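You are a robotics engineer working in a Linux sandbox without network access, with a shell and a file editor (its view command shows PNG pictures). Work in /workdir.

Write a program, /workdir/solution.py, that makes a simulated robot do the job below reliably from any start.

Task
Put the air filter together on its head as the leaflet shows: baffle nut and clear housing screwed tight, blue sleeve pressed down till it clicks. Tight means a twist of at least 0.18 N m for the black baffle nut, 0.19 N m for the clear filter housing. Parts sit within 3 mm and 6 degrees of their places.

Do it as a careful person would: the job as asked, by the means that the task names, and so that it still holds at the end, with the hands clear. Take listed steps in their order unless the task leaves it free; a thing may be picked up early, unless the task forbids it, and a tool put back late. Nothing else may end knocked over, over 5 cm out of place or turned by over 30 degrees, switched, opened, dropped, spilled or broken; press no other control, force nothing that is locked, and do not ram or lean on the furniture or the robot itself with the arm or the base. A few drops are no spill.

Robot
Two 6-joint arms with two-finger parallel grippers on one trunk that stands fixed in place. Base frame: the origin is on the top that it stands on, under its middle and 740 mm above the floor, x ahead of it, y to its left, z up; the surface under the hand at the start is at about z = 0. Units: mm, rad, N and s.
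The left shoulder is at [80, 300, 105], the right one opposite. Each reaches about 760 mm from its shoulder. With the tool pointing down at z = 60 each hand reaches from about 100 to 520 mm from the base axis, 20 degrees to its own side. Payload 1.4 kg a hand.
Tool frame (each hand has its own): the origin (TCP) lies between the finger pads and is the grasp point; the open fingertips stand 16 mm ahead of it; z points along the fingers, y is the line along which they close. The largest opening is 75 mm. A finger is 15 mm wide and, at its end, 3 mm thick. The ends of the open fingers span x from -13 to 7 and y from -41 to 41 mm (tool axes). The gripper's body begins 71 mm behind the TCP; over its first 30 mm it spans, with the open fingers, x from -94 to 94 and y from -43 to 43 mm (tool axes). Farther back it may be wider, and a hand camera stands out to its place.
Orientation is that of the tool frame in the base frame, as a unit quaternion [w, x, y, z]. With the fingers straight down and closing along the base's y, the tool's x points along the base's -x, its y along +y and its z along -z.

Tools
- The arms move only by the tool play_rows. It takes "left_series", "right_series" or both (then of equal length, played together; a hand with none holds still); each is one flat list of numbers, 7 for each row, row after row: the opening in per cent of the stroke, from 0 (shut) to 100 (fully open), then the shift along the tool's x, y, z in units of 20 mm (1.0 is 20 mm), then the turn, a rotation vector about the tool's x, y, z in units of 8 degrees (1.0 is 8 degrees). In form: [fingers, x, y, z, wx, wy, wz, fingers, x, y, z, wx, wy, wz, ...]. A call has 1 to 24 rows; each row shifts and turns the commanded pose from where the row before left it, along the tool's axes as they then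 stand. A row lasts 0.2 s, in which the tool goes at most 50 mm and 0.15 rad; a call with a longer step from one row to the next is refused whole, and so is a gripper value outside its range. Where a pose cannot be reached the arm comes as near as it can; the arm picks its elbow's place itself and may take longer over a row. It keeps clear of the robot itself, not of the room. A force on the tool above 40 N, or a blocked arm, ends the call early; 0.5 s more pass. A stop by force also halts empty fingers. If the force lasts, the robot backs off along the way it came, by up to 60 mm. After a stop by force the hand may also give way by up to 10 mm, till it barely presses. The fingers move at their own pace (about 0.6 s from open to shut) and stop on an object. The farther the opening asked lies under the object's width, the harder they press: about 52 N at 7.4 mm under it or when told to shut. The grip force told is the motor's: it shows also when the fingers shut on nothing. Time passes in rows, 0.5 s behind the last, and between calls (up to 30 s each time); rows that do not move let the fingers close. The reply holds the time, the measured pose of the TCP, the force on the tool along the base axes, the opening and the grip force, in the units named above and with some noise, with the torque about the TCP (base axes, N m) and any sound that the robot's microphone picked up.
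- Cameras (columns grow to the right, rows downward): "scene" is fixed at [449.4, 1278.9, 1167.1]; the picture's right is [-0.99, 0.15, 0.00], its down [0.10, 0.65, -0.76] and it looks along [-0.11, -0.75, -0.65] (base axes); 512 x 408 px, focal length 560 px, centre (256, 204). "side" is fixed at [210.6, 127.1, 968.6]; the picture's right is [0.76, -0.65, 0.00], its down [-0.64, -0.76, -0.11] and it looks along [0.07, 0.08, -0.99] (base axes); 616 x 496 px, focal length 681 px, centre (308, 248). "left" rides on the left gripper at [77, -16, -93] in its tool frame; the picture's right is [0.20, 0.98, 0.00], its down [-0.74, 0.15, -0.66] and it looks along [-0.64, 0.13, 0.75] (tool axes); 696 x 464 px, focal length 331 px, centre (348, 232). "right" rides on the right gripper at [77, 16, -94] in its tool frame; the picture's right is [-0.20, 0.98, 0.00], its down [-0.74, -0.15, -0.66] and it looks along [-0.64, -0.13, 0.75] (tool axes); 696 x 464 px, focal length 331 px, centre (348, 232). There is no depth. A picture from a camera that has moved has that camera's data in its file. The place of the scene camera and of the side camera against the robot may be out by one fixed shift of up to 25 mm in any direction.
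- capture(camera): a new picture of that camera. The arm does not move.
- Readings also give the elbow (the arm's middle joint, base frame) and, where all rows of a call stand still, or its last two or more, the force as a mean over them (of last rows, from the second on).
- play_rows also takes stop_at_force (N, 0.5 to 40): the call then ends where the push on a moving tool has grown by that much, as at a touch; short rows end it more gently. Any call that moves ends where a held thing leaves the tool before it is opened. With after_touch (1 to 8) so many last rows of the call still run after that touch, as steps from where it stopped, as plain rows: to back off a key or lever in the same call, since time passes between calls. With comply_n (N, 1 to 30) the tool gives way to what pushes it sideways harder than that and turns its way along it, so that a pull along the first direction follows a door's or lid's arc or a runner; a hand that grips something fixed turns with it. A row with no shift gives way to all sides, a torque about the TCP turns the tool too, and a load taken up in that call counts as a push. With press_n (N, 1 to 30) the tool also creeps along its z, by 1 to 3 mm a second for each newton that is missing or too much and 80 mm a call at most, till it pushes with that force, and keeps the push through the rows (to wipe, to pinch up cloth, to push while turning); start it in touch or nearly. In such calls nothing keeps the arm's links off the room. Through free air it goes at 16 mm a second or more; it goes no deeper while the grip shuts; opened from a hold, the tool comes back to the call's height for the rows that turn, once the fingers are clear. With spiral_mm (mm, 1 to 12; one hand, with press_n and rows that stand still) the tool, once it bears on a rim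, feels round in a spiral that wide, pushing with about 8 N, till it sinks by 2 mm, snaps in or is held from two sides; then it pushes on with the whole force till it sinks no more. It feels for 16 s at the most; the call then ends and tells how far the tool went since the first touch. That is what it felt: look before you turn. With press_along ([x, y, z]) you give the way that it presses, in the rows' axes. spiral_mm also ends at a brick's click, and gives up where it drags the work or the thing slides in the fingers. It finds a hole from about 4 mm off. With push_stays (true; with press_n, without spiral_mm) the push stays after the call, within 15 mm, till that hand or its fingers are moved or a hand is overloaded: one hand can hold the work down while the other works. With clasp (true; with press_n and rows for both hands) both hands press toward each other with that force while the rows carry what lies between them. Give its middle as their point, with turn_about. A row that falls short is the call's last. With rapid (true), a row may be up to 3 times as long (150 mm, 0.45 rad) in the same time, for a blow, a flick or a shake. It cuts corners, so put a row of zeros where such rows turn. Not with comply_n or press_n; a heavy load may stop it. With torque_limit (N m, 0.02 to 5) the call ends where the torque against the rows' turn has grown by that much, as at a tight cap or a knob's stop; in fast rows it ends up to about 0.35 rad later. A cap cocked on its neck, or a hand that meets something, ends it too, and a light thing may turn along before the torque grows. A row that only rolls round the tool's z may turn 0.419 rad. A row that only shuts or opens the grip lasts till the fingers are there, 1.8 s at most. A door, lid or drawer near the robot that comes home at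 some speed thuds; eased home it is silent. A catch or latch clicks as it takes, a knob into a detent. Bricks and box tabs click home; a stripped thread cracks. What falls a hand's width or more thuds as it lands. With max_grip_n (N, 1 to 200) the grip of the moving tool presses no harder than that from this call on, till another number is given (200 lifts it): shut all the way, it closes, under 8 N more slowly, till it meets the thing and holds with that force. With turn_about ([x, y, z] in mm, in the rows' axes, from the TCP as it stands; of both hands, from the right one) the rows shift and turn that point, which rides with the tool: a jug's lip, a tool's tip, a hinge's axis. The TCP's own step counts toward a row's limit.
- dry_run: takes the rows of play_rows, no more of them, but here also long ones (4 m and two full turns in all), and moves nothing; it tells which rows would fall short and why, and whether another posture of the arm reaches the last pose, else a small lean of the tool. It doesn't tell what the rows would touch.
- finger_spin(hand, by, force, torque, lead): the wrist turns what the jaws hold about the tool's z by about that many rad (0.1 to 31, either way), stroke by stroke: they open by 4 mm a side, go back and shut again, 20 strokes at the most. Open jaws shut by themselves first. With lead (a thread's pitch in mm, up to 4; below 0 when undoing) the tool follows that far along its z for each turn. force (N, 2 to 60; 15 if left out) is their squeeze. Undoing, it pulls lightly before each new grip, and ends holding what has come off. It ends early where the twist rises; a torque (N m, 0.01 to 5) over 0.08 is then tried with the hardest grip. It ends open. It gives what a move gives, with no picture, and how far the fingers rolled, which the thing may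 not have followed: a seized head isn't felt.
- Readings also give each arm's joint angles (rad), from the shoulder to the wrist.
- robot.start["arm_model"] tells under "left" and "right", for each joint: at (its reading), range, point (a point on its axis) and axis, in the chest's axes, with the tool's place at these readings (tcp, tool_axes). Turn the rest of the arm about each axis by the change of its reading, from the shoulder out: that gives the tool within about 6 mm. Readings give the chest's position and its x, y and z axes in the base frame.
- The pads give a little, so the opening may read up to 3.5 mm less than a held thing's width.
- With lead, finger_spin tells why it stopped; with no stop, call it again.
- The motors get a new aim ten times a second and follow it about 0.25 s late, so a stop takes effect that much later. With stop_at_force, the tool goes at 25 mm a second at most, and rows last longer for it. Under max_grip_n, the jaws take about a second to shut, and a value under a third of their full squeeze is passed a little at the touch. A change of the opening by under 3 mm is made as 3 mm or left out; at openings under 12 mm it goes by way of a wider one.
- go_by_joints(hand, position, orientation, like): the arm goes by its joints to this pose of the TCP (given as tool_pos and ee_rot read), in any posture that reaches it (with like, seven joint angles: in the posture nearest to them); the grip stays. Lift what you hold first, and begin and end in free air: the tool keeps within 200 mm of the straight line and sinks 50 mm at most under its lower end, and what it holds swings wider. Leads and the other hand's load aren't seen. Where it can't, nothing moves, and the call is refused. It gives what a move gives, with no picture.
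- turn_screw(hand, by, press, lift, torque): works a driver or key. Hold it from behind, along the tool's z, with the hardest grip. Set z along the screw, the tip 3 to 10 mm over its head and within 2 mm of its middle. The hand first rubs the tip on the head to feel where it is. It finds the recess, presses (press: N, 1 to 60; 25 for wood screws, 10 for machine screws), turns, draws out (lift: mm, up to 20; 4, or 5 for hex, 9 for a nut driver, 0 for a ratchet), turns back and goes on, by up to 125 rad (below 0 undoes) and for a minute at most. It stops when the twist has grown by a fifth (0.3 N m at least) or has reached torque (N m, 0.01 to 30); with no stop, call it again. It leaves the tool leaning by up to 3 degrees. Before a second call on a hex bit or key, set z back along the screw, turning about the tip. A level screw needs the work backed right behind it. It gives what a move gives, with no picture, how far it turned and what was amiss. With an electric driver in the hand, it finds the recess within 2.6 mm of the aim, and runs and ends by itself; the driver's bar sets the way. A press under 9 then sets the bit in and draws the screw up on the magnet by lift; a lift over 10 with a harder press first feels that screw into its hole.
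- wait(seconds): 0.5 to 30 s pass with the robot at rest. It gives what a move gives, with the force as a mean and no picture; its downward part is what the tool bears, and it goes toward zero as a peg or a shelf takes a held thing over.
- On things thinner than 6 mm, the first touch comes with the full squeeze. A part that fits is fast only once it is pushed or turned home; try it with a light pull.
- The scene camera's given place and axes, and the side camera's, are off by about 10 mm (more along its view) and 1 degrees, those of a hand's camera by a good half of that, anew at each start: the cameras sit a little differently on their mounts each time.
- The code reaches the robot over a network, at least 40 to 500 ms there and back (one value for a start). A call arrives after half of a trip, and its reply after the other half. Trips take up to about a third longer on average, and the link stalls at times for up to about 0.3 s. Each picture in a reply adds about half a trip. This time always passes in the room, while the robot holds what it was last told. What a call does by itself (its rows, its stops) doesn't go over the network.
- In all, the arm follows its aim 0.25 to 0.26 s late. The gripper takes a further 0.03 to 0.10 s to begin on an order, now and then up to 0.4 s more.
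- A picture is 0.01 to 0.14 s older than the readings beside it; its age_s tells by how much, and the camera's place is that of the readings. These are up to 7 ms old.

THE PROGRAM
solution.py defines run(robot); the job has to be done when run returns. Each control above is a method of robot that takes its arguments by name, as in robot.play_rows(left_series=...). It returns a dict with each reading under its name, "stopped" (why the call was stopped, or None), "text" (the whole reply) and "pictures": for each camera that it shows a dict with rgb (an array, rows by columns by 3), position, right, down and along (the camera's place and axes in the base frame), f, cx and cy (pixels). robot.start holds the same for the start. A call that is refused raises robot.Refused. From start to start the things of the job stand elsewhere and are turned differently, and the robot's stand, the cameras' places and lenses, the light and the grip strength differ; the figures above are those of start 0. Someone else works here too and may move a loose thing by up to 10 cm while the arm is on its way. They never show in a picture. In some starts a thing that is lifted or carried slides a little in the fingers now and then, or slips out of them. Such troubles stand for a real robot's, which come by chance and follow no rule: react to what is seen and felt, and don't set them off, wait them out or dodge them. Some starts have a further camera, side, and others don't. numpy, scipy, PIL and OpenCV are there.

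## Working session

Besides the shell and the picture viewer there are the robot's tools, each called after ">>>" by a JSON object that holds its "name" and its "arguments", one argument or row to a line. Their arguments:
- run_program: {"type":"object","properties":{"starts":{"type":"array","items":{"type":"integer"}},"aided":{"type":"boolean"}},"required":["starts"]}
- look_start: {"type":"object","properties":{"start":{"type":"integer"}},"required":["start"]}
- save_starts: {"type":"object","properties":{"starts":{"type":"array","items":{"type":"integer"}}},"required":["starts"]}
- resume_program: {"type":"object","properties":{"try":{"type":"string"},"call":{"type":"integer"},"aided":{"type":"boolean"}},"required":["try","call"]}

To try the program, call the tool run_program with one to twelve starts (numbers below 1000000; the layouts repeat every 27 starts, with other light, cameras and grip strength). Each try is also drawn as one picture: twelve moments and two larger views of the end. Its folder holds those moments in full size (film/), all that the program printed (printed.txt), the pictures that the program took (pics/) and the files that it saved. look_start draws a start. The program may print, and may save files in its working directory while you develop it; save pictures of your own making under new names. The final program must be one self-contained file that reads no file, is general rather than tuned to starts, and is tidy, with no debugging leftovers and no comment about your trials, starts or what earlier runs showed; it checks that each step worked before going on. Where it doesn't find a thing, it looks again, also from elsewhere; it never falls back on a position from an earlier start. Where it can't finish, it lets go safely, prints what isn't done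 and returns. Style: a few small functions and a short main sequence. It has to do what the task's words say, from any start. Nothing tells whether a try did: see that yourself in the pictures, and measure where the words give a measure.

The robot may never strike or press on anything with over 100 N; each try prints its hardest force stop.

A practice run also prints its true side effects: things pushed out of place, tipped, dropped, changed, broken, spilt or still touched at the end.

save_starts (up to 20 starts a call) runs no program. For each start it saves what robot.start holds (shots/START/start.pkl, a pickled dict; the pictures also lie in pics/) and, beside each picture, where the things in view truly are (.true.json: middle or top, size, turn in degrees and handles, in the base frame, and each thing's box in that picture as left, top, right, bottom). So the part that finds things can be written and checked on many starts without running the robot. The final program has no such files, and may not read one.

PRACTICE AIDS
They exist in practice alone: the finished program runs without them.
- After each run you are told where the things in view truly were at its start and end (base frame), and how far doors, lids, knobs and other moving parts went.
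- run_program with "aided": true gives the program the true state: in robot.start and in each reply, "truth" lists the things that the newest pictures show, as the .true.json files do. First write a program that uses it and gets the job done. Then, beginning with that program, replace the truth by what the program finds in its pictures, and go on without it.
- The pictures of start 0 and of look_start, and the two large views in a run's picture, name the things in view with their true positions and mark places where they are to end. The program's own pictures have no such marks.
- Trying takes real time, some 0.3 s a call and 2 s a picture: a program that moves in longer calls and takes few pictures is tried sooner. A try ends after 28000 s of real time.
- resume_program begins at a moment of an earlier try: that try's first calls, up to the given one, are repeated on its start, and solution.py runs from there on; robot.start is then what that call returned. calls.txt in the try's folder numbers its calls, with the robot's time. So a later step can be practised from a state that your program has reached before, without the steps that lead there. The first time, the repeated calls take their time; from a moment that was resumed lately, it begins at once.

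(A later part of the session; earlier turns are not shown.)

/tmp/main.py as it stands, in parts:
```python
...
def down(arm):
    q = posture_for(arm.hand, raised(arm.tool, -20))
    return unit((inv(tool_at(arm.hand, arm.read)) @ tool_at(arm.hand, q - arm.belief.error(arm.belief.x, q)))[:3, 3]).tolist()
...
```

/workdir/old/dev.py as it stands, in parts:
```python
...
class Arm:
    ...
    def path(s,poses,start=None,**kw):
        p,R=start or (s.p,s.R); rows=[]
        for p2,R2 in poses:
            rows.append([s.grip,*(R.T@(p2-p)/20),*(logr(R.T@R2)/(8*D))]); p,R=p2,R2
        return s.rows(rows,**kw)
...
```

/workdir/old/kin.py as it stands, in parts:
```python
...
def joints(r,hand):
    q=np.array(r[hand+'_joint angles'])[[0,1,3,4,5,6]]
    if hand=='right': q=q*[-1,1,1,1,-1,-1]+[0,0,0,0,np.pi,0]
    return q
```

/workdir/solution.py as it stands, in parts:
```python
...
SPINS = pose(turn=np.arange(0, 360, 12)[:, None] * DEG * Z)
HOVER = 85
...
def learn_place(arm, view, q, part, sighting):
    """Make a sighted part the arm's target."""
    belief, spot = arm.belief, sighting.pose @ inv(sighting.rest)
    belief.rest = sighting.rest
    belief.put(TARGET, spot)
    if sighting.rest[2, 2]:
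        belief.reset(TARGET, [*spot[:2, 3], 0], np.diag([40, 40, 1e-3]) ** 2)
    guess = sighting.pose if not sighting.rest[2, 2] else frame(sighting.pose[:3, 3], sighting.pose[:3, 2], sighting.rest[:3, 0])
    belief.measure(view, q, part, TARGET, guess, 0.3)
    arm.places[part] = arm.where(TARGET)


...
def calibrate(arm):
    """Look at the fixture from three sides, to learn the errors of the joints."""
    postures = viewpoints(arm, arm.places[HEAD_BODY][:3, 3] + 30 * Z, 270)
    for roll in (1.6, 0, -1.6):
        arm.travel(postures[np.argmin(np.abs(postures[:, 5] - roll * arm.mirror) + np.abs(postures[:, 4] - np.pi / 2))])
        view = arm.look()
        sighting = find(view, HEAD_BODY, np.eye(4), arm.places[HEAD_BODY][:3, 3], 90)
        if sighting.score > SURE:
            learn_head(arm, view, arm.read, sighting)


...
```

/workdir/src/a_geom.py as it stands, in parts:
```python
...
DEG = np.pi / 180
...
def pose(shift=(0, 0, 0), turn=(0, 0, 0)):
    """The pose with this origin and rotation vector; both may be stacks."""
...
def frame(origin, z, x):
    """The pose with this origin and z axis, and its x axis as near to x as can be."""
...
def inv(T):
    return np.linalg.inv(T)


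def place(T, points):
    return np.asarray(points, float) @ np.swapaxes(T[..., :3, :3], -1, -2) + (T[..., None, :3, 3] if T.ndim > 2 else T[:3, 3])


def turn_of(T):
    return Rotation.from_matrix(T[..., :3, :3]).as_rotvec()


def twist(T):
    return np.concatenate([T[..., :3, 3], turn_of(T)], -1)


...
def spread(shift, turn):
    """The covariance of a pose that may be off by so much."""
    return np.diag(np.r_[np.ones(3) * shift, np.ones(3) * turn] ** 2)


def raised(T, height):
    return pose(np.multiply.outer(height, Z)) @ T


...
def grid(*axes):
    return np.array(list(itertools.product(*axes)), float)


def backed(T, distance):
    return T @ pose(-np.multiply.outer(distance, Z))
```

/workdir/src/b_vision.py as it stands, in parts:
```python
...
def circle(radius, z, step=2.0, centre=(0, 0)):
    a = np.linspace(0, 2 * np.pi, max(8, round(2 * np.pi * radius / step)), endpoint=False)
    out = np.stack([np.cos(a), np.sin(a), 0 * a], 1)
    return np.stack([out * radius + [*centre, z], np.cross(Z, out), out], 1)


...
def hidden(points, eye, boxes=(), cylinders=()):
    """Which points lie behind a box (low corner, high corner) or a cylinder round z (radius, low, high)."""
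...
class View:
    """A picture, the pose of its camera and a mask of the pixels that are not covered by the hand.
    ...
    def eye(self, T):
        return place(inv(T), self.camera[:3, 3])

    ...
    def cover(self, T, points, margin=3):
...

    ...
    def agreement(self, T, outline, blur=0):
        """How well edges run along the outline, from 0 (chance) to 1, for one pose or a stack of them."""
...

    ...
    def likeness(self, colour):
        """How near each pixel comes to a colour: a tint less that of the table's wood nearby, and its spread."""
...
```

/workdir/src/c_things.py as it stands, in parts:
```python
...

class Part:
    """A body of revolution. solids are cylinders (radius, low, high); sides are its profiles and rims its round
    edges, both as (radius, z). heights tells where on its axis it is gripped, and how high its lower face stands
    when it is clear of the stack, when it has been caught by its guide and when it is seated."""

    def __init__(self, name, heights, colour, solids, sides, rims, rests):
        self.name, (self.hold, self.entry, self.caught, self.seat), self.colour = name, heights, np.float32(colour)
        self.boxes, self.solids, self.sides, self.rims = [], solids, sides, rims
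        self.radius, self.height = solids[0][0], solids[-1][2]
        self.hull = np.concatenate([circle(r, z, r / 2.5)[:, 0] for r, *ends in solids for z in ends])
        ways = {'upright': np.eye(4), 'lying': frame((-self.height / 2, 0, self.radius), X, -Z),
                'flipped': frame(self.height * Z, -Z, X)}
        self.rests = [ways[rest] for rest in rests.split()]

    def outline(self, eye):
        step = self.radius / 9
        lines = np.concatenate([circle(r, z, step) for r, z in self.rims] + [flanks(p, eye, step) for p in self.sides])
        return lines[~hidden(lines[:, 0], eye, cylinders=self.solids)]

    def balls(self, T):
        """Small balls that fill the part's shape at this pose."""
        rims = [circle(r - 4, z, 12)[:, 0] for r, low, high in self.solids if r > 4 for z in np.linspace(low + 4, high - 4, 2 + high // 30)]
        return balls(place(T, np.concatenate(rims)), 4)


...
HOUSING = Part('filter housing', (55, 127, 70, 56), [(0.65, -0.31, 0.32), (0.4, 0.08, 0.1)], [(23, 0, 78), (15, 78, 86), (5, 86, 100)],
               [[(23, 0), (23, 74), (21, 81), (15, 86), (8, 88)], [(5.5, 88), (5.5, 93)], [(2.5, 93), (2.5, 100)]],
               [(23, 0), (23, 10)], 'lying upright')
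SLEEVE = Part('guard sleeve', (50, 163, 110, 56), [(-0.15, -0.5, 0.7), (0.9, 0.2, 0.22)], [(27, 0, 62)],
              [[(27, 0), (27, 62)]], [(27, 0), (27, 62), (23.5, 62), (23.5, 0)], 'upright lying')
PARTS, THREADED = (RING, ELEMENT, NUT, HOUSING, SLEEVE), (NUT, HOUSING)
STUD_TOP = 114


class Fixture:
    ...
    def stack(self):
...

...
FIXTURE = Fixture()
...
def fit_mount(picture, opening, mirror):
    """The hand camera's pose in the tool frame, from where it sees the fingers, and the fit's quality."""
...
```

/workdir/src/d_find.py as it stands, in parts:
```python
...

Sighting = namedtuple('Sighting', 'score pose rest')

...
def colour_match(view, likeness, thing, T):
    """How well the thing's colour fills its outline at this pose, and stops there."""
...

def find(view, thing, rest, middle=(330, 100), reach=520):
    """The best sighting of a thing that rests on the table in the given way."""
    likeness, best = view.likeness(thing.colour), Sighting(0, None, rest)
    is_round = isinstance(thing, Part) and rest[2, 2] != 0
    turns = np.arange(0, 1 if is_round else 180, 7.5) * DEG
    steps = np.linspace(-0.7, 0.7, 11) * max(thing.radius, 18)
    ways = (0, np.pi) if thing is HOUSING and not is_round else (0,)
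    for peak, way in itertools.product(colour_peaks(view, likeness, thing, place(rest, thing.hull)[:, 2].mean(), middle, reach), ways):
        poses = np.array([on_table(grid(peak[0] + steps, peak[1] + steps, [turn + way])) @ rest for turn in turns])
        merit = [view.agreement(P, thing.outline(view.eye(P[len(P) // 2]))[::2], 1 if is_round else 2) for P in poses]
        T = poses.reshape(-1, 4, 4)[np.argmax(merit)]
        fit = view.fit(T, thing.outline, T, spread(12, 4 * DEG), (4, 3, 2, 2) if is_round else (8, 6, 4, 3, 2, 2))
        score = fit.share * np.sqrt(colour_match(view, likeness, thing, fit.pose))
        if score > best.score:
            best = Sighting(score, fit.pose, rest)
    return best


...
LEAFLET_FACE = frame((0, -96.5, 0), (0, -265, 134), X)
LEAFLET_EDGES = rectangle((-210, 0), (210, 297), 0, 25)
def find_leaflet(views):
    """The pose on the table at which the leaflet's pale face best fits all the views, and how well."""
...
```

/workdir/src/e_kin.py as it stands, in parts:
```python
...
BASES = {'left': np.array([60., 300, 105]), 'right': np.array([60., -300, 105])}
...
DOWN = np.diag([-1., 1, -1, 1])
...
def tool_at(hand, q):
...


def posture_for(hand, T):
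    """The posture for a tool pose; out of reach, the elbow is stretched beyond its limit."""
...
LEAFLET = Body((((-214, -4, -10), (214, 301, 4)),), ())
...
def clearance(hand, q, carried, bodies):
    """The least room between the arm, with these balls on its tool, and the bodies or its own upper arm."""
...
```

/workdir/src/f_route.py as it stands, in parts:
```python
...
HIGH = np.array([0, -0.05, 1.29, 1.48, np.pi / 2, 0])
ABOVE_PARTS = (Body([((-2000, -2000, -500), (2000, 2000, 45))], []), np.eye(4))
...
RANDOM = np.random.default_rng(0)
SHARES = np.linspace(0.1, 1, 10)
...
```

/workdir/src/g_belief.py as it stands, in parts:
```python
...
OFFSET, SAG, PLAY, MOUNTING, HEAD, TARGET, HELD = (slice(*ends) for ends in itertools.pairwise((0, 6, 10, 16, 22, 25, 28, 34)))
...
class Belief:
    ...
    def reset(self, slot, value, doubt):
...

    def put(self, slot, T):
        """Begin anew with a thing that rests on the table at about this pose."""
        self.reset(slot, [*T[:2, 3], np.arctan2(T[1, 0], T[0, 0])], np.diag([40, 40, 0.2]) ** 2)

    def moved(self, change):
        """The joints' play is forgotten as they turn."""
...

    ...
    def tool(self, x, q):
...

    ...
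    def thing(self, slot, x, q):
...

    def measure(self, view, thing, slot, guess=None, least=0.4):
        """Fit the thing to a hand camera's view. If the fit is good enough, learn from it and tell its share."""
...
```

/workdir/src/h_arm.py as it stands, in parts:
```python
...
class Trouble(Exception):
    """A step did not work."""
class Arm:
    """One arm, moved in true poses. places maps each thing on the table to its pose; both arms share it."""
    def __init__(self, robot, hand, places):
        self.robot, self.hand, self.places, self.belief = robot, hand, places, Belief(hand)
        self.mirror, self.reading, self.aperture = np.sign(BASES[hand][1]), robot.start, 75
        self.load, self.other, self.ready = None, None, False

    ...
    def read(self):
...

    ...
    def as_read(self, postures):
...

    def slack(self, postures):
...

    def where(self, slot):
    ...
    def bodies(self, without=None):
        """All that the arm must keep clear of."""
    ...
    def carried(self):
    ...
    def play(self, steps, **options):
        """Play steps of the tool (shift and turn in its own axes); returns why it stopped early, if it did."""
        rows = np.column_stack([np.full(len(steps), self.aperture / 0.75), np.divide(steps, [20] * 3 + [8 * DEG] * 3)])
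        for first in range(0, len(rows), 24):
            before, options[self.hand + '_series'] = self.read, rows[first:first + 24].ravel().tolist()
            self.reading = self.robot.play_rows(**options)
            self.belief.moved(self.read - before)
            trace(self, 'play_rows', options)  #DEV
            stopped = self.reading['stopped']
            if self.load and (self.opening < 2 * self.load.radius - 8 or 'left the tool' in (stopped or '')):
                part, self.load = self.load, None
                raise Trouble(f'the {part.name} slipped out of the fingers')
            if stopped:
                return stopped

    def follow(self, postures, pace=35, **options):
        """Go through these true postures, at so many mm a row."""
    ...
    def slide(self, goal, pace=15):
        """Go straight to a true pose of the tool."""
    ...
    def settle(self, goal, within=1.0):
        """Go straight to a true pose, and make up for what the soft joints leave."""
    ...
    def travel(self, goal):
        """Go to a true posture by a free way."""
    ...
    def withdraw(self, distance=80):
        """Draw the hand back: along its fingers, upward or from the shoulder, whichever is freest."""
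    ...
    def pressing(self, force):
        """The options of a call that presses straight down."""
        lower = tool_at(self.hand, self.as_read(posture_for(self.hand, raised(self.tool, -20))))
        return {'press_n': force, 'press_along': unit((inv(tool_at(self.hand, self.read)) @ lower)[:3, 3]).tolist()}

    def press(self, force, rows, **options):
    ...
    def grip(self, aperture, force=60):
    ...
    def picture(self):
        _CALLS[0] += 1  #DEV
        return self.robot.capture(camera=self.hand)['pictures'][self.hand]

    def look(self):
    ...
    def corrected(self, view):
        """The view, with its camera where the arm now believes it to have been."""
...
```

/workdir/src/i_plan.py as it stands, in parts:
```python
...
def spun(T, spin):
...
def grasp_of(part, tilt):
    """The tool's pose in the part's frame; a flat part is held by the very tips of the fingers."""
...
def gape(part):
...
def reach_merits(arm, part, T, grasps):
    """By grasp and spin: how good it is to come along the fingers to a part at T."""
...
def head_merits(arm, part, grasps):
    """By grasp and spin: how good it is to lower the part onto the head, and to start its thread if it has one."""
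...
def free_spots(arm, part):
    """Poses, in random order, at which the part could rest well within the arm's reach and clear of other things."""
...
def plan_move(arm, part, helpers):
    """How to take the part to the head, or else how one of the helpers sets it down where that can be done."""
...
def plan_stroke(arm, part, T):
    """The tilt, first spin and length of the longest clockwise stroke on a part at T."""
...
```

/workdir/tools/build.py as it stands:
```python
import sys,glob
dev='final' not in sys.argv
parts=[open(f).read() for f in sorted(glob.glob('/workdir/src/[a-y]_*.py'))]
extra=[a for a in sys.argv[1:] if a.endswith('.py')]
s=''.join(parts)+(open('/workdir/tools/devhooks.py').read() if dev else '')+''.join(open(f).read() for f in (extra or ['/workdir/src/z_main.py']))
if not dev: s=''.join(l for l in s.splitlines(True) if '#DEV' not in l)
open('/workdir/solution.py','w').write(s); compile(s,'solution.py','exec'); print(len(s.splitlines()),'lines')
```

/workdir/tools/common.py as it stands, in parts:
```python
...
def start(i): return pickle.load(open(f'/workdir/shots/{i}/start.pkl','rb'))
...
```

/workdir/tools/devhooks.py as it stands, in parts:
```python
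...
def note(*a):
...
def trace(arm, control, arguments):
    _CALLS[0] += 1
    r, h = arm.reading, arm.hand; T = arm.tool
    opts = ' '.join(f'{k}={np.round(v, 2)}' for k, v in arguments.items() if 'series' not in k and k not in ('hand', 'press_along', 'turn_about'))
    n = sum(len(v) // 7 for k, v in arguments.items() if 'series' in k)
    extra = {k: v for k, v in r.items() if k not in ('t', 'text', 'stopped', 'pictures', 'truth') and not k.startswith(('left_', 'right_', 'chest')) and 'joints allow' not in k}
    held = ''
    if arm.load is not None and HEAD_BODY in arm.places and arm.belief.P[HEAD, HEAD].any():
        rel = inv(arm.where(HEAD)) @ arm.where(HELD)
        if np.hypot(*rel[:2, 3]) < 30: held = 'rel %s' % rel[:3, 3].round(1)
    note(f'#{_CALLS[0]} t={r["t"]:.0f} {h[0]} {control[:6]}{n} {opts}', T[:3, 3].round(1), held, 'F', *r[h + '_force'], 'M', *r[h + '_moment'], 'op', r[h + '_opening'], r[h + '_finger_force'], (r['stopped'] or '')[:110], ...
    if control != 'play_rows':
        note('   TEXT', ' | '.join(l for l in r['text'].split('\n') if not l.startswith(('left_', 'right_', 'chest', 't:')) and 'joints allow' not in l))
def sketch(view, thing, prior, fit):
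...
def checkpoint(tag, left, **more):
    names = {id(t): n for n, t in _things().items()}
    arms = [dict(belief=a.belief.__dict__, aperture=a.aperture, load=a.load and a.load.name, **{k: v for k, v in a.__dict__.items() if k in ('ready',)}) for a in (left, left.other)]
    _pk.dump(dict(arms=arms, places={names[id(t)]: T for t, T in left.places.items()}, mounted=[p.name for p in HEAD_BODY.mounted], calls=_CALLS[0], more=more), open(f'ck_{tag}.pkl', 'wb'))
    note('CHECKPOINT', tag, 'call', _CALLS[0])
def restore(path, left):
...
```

View /workdir/view/s.png

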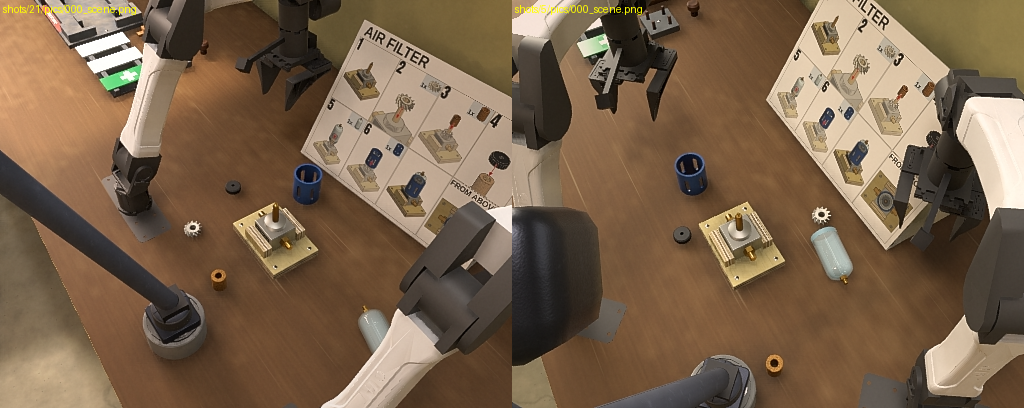

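```bash
cd /workdir; cat > src/j_look.py <<'E'


# ---------------------------------------------------------------- looking round

SURVEY = [np.array([swing * DEG, -0.05, 1.29, 1.48, 0.93, 2.0]) for swing in (-55, -35, -15, 5, 30)]
MAST_FOOT = np.concatenate([circle(48, z, 20)[:, 0] for z in (0, 90)])
SURE, CERTAIN = 0.4, 0.6


def wake(arm):
    """Raise the hand, and calibrate its camera against the fingers at three openings."""
    arm.follow(HIGH[None])
    fits = []
    for aperture in (75, 52, 28):
        arm.grip(aperture)
        fits.append(fit_mount(arm.picture(), arm.opening, arm.mirror))
    arm.belief.mount, arm.awake = max(fits, key=lambda fit: fit[1])[0], True
    note('mount', [round(f[1], 2) for f in fits])  #DEV


def viewpoints(arm, point, distance, leans=(0, 0.6)):
    """Free postures from which the hand camera looks down on the point, past the fingers; the nearest first."""
    side, lean, roll = (RANDOM.uniform(*ends, (2500, 1)) for ends in ((0, 2 * np.pi), leans, (0, 2 * np.pi)))
    cameras = pose(point, side * Z) @ pose(turn=lean * X) @ pose(turn=roll * Z) @ DOWN @ pose(-distance * Z, -0.3 * X)
    q = posture_for(arm.hand, cameras @ inv(arm.belief.mount))
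    q = q[arm.slack(q) > 0.08]
    if len(q):
        q = q[clearance(arm.hand, q, arm.carried(), arm.bodies() + [ABOVE_PARTS]) > 30]
    return q[np.argsort(np.linalg.norm(q - arm.posture, axis=1))]


def see_head(arm, view, guess=None):
    found = arm.belief.measure(view, FIXTURE, HEAD, guess, 0.5)
    arm.places[FIXTURE] = arm.where(HEAD)
    return found


def learn_head(arm, view, sighting):
    if FIXTURE not in arm.places:
        arm.belief.put(HEAD, sighting.pose)
    see_head(arm, view, spun(sighting.pose, np.pi * (sighting.pose[:3, 0] @ arm.where(HEAD)[:3, 0] < 0)))


def calibrate(arm):
    """Look at the fixture from three sides, to learn the errors of the joints."""
    postures = viewpoints(arm, arm.places[FIXTURE][:3, 3] + 30 * Z, 270)
    for roll in (1.6, 0, -1.6):
        arm.travel(postures[np.argmin(np.abs(postures[:, 5] - roll) + np.abs(postures[:, 4] - np.pi / 2))])
        view = arm.look()
        sighting = find(view, FIXTURE, np.eye(4), arm.places[FIXTURE][:3, 3], 90)
        if sighting.score > SURE:
            learn_head(arm, view, sighting)


def sight(arm, view, part, rests, *region):
    """The best sighting of the part in a view, leaving out all else that is known to stand there."""
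    view = copy.copy(arm.corrected(view))
    view.free = view.free.copy()
    hulls = [(np.eye(4), MAST_FOOT), (arm.places[LEAFLET], LEAFLET_EDGES[:, 0]), (arm.places[FIXTURE], FIXTURE.stack())]
    for T, hull in hulls + [(T, thing.hull) for thing, T in arm.places.items() if thing not in (part, LEAFLET)]:
        view.cover(T, hull, 0)
    sighting = max((find(view, part, rest, *region) for rest in rests), key=lambda s: s.score)
    note('  sight', part.name, '%.2f' % sighting.score, sighting.pose[:3, 3] if sighting.score else '', sighting.rest[2, 2])  #DEV
    return sighting


def learn_place(arm, part, sighting):
    """Make a sighted part the arm's target."""
    T, is_round = sighting.pose, sighting.rest[2, 2] != 0
    if is_round:
        T = frame(T[:3, 3], T[:3, 2], sighting.rest[:3, 0])
    arm.belief.rest = sighting.rest
    arm.belief.put(TARGET, T @ inv(sighting.rest), 1e-3 if is_round else 0.2)
    arm.belief.measure(sighting.view, part, TARGET, T, 0.3)
    arm.places[part] = arm.where(TARGET)
    part.last_seen = arm.places[part][:3, 3]
    note('   at', part.name, place(arm.places[part], part.height / 2 * Z))  #DEV


def survey(arm):
    """Sweep the hand camera over the table from high up, and place the fixture, the leaflet and the parts."""
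    arm.grip(0, 5)
    views = []
    for posture in SURVEY:
        arm.follow(posture[None])
        views.append(arm.look())
    sightings = sorted((find(view, FIXTURE, np.eye(4)) for view in views), key=lambda s: -s.score)
    note('fixture', [round(s.score, 2) for s in sightings])  #DEV
    if sightings[0].score < SURE / 2:
        raise Trouble('the filter head was not found')
    for sighting in sightings[:max(1, sum(s.score > SURE for s in sightings))]:
        arm.belief.moved(1.0)
        learn_head(arm, sighting.view, sighting)
    fixed = [View(picture) for name, picture in arm.robot.start['pictures'].items() if name not in BASES]
    arm.places[LEAFLET] = find_leaflet([arm.corrected(view) for view in views] + fixed)[0] @ LEAFLET_FACE
    calibrate(arm)
    for part in reversed(PARTS):
        sighting = max((sight(arm, view, part, part.rests[:1]) for view in views), key=lambda s: s.score)
        if sighting.score > SURE:
            arm.belief.moved(1.0)
            learn_place(arm, part, sighting)
    note('leaflet', (arm.places[LEAFLET] @ inv(LEAFLET_FACE))[:3, 3], 'head', arm.belief.x[HEAD] / [1, 1, DEG], 'offsets', arm.belief.x[OFFSET] / DEG)  #DEV


def search(arm, part):
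    """Look for a part from one place after another, beginning where it was last seen."""
    near, sightings = part.last_seen * [1, 1, 0], []
    points = sorted(grid((170, 350, 530), (-220, -40, 140, 320, 500), [0]), key=lambda point: np.linalg.norm(point - near))
    for point in [near] + points:
        for posture in viewpoints(arm, point, 300)[:1]:
            arm.travel(posture)
            sightings.append(sight(arm, arm.look(), part, part.rests))
        if sightings and sightings[-1].score > CERTAIN:
            break
    best = max(sightings, key=lambda s: s.score)
    if best.score < SURE:
        raise Trouble('it is nowhere to be seen')
    learn_place(arm, part, best)


def inspect(arm, part):
    """How high the part stands on the head, seen at a slant; None if it is not there."""
    for posture in viewpoints(arm, arm.places[FIXTURE][:3, 3] + (part.seat + 10) * Z, 190, (0.6, 0.9))[:1]:
        arm.travel(posture)
    view = arm.look()
    FIXTURE.mounted.append(part)
    see_head(arm, view)
    FIXTURE.mounted.pop()
    view, head = arm.corrected(view), arm.where(HEAD)
    tries = raised(head, np.arange(part.seat - 4, part.entry))
    T = tries[np.argmax(view.agreement(tries, part.outline(view.eye(tries[0])), 1))]

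    def outline(eye):
        lines = part.outline(eye)
        return lines[~hidden(lines[:, 0] + T[2, 3] * Z, view.eye(head), FIXTURE.boxes, FIXTURE.solids)]

    fit = view.fit(T, outline, T, spread((0.8, 0.8, 3), 1.5 * DEG), (4, 3, 2, 2))
    note('INSPECT', part.name, '%.2f' % fit.share, twist(inv(head) @ fit.pose) / [1, 1, 1, DEG, DEG, DEG], 'colour %.2f' % colour_match(view, view.likeness(part.colour), part, fit.pose))  #DEV
    sketch(view, part, T, fit)  #DEV
    return fit.pose[2, 3] if fit.share > SURE else None


def see_load(arm, view):
    """Measure how the part sits in the fingers, whether it has slid or not, and mask it."""
    slid = copy.deepcopy(arm.belief)
    slid.P[HELD, HELD] += spread((5, 0.1, 5), (0, 0.15, 0))
    firm = arm.belief.measure(view, arm.load, HELD)
    if firm < 0.8 and slid.measure(view, arm.load, HELD) > firm + 0.08:
        arm.belief = slid
        note('  SLID', slid.x[HELD])  #DEV
    arm.corrected(view).cover(arm.where(HELD), arm.load.hull)
E
cat > src/k_steps.py <<'E'


# ---------------------------------------------------------------- taking and setting down

def close_on(arm, part, T):
    """Grip the part, which stands at T between the fingers."""
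    arm.grip(0, 40)
    if abs(arm.opening - 2 * part.radius) > 6:
        release(arm, part)
        raise Trouble('the fingers missed it')
    held = inv(arm.tool) @ T
    arm.belief.grasp = frame(held[:3, 3] * [1, 0, 1], held[:3, 2] * [1, 0, 1], held[:3, 0] * [1, 0, 1])
    arm.belief.reset(HELD, 0, spread((1.2, 0.6, 1.2), np.array([0.7, 1.5, 0.01]) * DEG))
    arm.load = part


def release(arm, part):
    arm.grip(gape(part))
    arm.withdraw()


def holding_at(arm, T):
    """The tool's pose that brings the load to T."""
    return T @ inv(arm.where(HELD)) @ arm.tool


def pick(arm, part, tilt, spin):
    """Take the part off the table, looking at it again and again on the way."""
    grasp, expected = spun(np.eye(4), spin) @ grasp_of(part, tilt), arm.places[part]
    arm.grip(gape(part))
    arm.travel(posture_for(arm.hand, backed(expected @ grasp, HOVER)))
    rest = min(part.rests, key=lambda rest: abs(rest[2, 2] - expected[2, 2]))
    sighting = sight(arm, arm.look(), part, [rest], expected[:3, 3], 180)
    if sighting.score < SURE:
        del arm.places[part]
        raise Trouble('it is no longer in sight')
    learn_place(arm, part, sighting)
    if np.linalg.norm(twist(inv(expected) @ arm.places[part]) * [1, 1, 1, 100, 100, 100]) > 14:
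        raise Trouble('it stands elsewhere')
    for distance in (28, 8):
        arm.settle(backed(arm.where(TARGET) @ grasp, distance), 1.5)
        if not arm.belief.measure(arm.look(), part, TARGET):
            arm.withdraw()
            raise Trouble('it has been moved')
    arm.settle(arm.where(TARGET) @ grasp)
    close_on(arm, part, spun(arm.where(TARGET), spin))
    del arm.places[part]
    lifted = backed(arm.tool, HOVER)
    arm.slide(raised(arm.tool, 10))
    arm.slide(lifted, 25)
    see_load(arm, arm.look())


def set_down(arm, spots):
    """Set the load down gently on the first of the spots that the hand can serve."""
    part, grasp = arm.load, (inv(arm.where(HELD)) @ arm.tool)[None]
    for spot in spots:
        merit = reach_merits(arm, part, raised(spot, 2), grasp)[0]
        if merit.max() > -np.inf:
            break
    else:
        raise Trouble('there is no place to set it down')
    spot = spun(spot, SPINS[merit.argmax()])
    arm.travel(posture_for(arm.hand, raised(holding_at(arm, spot), 50)))
    see_load(arm, arm.look())
    arm.settle(raised(holding_at(arm, spot), 12), 2)
    arm.press(2, 8)
    arm.places[part] = spot
    release(arm, part)


def fetch(arm, part):
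    """Take the part for the head; where no grasp serves for both, first set it down in a better way."""
    move = plan_move(arm, part, [arm])
    if move.merit == -np.inf:
        move = plan_move(arm, part, [arm, arm.other])
    note('PLAN', part.name, '%.1f' % move.merit, move.arm.hand, 'tilt %.0f' % (move.tilt / DEG), '' if move.spot is None else move.spot[:3, 2:].T)  #DEV
    if move.merit == -np.inf:
        del arm.places[part]
        raise Trouble('it cannot be reached')
    if not move.arm.awake:
        wake(move.arm)
    pick(move.arm, part, move.tilt, move.spin)
    if move.spot is not None:
        set_down(move.arm, [move.spot] + free_spots(arm, part))


# ---------------------------------------------------------------- work at the head

def stance(arm):
    """Where the load's lower face is, in the fixture's frame."""
    return (inv(arm.where(HEAD)) @ arm.where(HELD))[:3, 3]


def align(arm, spin, height):
    """Bring the load onto the stud's axis at this height, checked by sight."""
    for _ in range(4):
        view = arm.look()
        see_load(arm, view)
        see_head(arm, view)
        goal = spun(raised(arm.where(HEAD), height), spin)
        miss = twist(inv(goal) @ arm.where(HELD))
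        note('align miss', miss / [1, 1, 1, DEG, DEG, DEG])  #DEV
        if np.linalg.norm(miss * [1, 1, 0.3, 30, 30, 0]) < 1.2:
            return
        arm.settle(holding_at(arm, goal), 0.7)


def sink(arm, force=3):
    """Let the load down until it bears on something."""
    arm.press(force, min(24, 3 + int(abs(stance(arm)[2] - arm.load.seat) / 2.5)))


def start_thread(arm):
    """Give the load a first turn under light pressure, and try by a pull whether its thread has caught."""
    axis = arm.where(HELD)
    arm.follow(posture_for(arm.hand, spun(axis, -FIRST_TURN * SHARES) @ inv(axis) @ arm.tool), **arm.pressing(3))
    before = stance(arm)[2]
    arm.press(-5, 3)
    if stance(arm)[2] > before + 3.5:
        raise Trouble('its thread did not catch')


def insert(arm):
    """Put the load on the head and let go of it."""
    part = arm.load
    if np.hypot(*stance(arm)[:2]) < 15:
        arm.slide(raised(arm.tool, part.entry + 6 - stance(arm)[2]), 8)
    merit = head_merits(arm, part, (inv(arm.where(HELD)) @ arm.tool)[None])[0]
    if merit.max() == -np.inf:
        return set_down(arm, free_spots(arm, part))
    spin = SPINS[merit.argmax()]
    arm.travel(posture_for(arm.hand, holding_at(arm, spun(raised(arm.where(HEAD), part.entry + 6), spin))))
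    align(arm, spin, part.entry)
    checkpoint('over_' + part.name.split()[-1], arm, spin=spin)  #DEV
    if part is HOUSING:
        arm.slide(holding_at(arm, spun(raised(arm.where(HEAD), 72), spin)), 6)
        align(arm, spin, 71)
    sink(arm)
    if part in THREADED or stance(arm)[2] > part.caught:
        arm.press(5, 2, spiral_mm=4)
        sink(arm)
    if stance(arm)[2] > part.caught:
        raise Trouble('it did not go on')
    if part in THREADED:
        start_thread(arm)
    if part is SLEEVE:
        sink(arm, 6)
        sink(arm, 30)
    release(arm, part)


def reach_onto_head(arm, part, height):
    """Bring the open fingers round a part on the head; returns the tool's poses along its longest clockwise stroke."""
    tilt, first, length = plan_stroke(arm, part, raised(arm.where(HEAD), height))
    note('STROKE', tilt / DEG, length / DEG)  #DEV
    if length < 0.5:
        raise Trouble('there is no room to turn it')
    stroke = spun(pose(height * Z), first - length * np.linspace(0, 1, 21)) @ grasp_of(part, tilt)
    arm.grip(gape(part))
    arm.travel(posture_for(arm.hand, backed(arm.where(HEAD) @ stroke[0], 60)))
    for distance in (60, 0):
        arm.settle(backed(arm.where(HEAD) @ stroke[0], distance), 2)
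        view = arm.look()
        view.cover(raised(arm.where(HEAD), height), part.hull)
        see_head(arm, view)
    return arm.where(HEAD) @ stroke


def take_off_head(arm, part, height):
    """Take hold of a part that sits badly on the head."""
    grasp = reach_onto_head(arm, part, height)[0]
    arm.settle(grasp)
    close_on(arm, part, frame(arm.where(HEAD)[:3, 3] + height * Z, Z, np.cross(grasp[:3, 1], Z)))


def turn_once(arm, part, stroke, force, pace, torque):
    """Grip, turn along the stroke and go back open. Tells whether the torque stopped the turn."""
    arm.settle(stroke[0], 1.5)
    arm.grip(0, force)
    if abs(arm.opening - 2 * part.radius) > 6:
        release(arm, part)
        raise Trouble('the fingers missed it')
    stopped = arm.follow(posture_for(arm.hand, stroke[1:]), pace, torque_limit=torque)
    arm.grip(gape(part))
    reached = np.argmin(np.linalg.norm(turn_of(inv(stroke) @ arm.tool), axis=1))
    arm.follow(posture_for(arm.hand, stroke[reached::-1]), 42)
    return 'torque' in (stopped or '')


def screw_down(arm, part):
    """Run the part down its thread in quick strokes, and tighten it in a slow one. Tells whether it is tight."""
    stroke = reach_onto_head(arm, part, part.seat + 1)
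    checkpoint('stroke_' + part.name.split()[-1], arm, stroke=stroke)  #DEV
    tight = any(turn_once(arm, part, stroke, 25, 35, 0.12) and turn_once(arm, part, stroke, 60, 12, TIGHT) for _ in range(20))
    arm.withdraw()
    return tight
E
cat > src/z_main.py <<'E'


# ---------------------------------------------------------------- the job

def mount(arm, part):
    """Do whatever the part needs next, until it is seen to be home."""
    tight = part not in THREADED
    for _ in range(30):
        try:
            if arm.other.load:
                set_down(arm.other, free_spots(arm, part))
            elif arm.load:
                insert(arm)
            elif part in arm.places:
                fetch(arm, part)
            elif (height := inspect(arm, part)) is None:
                search(arm, part)
            elif tight and abs(height - part.seat) < 2.5:
                return FIXTURE.mounted.append(part)
            elif part in THREADED and height < part.caught:
                tight = screw_down(arm, part)
            else:
                take_off_head(arm, part, height)
        except Trouble as trouble:
            print(f'{part.name}: {trouble}')
            note('TROUBLE', part.name, trouble)  #DEV
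    raise Trouble(f'the {part.name} could not be mounted')


def run(robot):
    places = {}
    left, right = Arm(robot, 'left', places), Arm(robot, 'right', places)
    left.other, right.other = right, left
    try:
        if not resumed(left):  #DEV
            wake(left)
            survey(left)
            checkpoint('survey', left)  #DEV
        for part in PARTS[len(FIXTURE.mounted):]:
            mount(left, part)
            checkpoint('done_' + part.name.split()[-1], left)  #DEV
    except Trouble as trouble:
        print(f'Giving up: {trouble}')
    print('Not done:', [part.name for part in PARTS if part not in FIXTURE.mounted])
E
python3 - <<'E'
import re
def sub(f,a,b,n=1):
    s=open(f).read(); assert a in s,(f,a); open(f,'w').write(s.replace(a,b) if n==0 else s.replace(a,b,n))
sub('src/d_find.py',"'score pose rest')","'score pose rest view')")
sub('src/d_find.py',"Sighting(0, None, rest)","Sighting(0, None, rest, view)")
sub('src/d_find.py',"Sighting(score, fit.pose, rest)","Sighting(score, fit.pose, rest, view)")
sub('src/g_belief.py',"def put(self, slot, T):","def put(self, slot, T, turn=0.2):")
sub('src/g_belief.py',"np.diag([40, 40, 0.2])","np.diag([40, 40, turn])")
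sub('src/h_arm.py',"self.load, self.other, self.ready","self.load, self.other, self.awake")
sub('src/h_arm.py',"""                part, self.load = self.load, None
                raise Trouble(f'the {part.name} slipped out of the fingers')""","""                self.load.last_seen, self.load = self.tool[:3, 3], None
                raise Trouble('it slipped out of the fingers')""")
sub('src/h_arm.py',"""presses straight down.\"\"\"
        lower = tool_at(self.hand, self.as_read(posture_for(self.hand, raised(self.tool, -20))))
        return {'press_n': force,""","""presses straight down, or with a force below zero pulls straight up.\"\"\"
        lower = tool_at(self.hand, self.as_read(posture_for(self.hand, raised(self.tool, -20 * np.sign(force)))))
        return {'press_n': abs(force),""")
sub('src/c_things.py',"        self.boxes, self.solids, self.sides, self.rims = [], solids, sides, rims\n","        self.boxes, self.solids, self.sides, self.rims = [], solids, sides, rims\n        self.last_seen = WORKPLACE\n")
sub('src/c_things.py',"class Part:","WORKPLACE = np.array([330., 100, 0])\n\n\nclass Part:")
sub('src/c_things.py',"STUD_TOP = 114\n","STUD_TOP, TIGHT = 114, 0.3\n")
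sub('src/d_find.py',"middle=(330, 100)","middle=WORKPLACE")
sub('tools/devhooks.py',"HEAD_BODY","FIXTURE",0)
sub('tools/devhooks.py',"('ready',)","('awake',)")
s=open('tools/devhooks.py').read()
s+='''def resumed(left):
    if left.robot.start['t'] > 1 and _os.path.exists('/workdir/resume.txt'):
        restore(open('/workdir/resume.txt').read().strip(), left); return True
'''
open('tools/devhooks.py','w').write(s)
E
python3 tools/build.py
```

```text
1353 lines
```

>>> {"name": "run_program", "arguments": {
  "starts": [3]
}}

```text
start 3: the program ran to its end; ended at 689 s after 301 calls; force stops 0; side effects: none; picture: runs/019_start3/film.png
truly, at the start (base frame, mm): white swirl ring middle [560.0, 381.0, 5.0], turned 166.0 degrees; bronze filter element middle [255.0, -129.0, 16.0], turned 67.0 degrees; black baffle nut middle [236.0, 301.0, 6.0], turned 148.0 degrees; clear filter housing middle [234.0, 169.0, 23.0], turned 154.0 degrees; blue guard sleeve middle [400.0, 44.0, 31.0], turned 19.0 degrees; filter leaflet middle [619.0, -14.0, 133.0], turned -143.0 degrees
truly, at the end (base frame, mm): white swirl ring middle [359.0, 157.0, 71.0], turned 114.0 degrees; bronze filter element middle [359.0, 158.0, 92.0], turned 100.0 degrees; black baffle nut middle [359.0, 158.0, 114.0], turned -63.0 degrees; clear filter housing middle [359.0, 158.0, 106.0], turned 67.0 degrees; blue guard sleeve middle [359.0, 158.0, 87.0], turned 37.0 degrees; filter leaflet middle [619.0, -14.0, 133.0], turned -143.0 degrees
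swirl ring: it has been moved
swirl ring: it stands elsewhere
Not done: []
```

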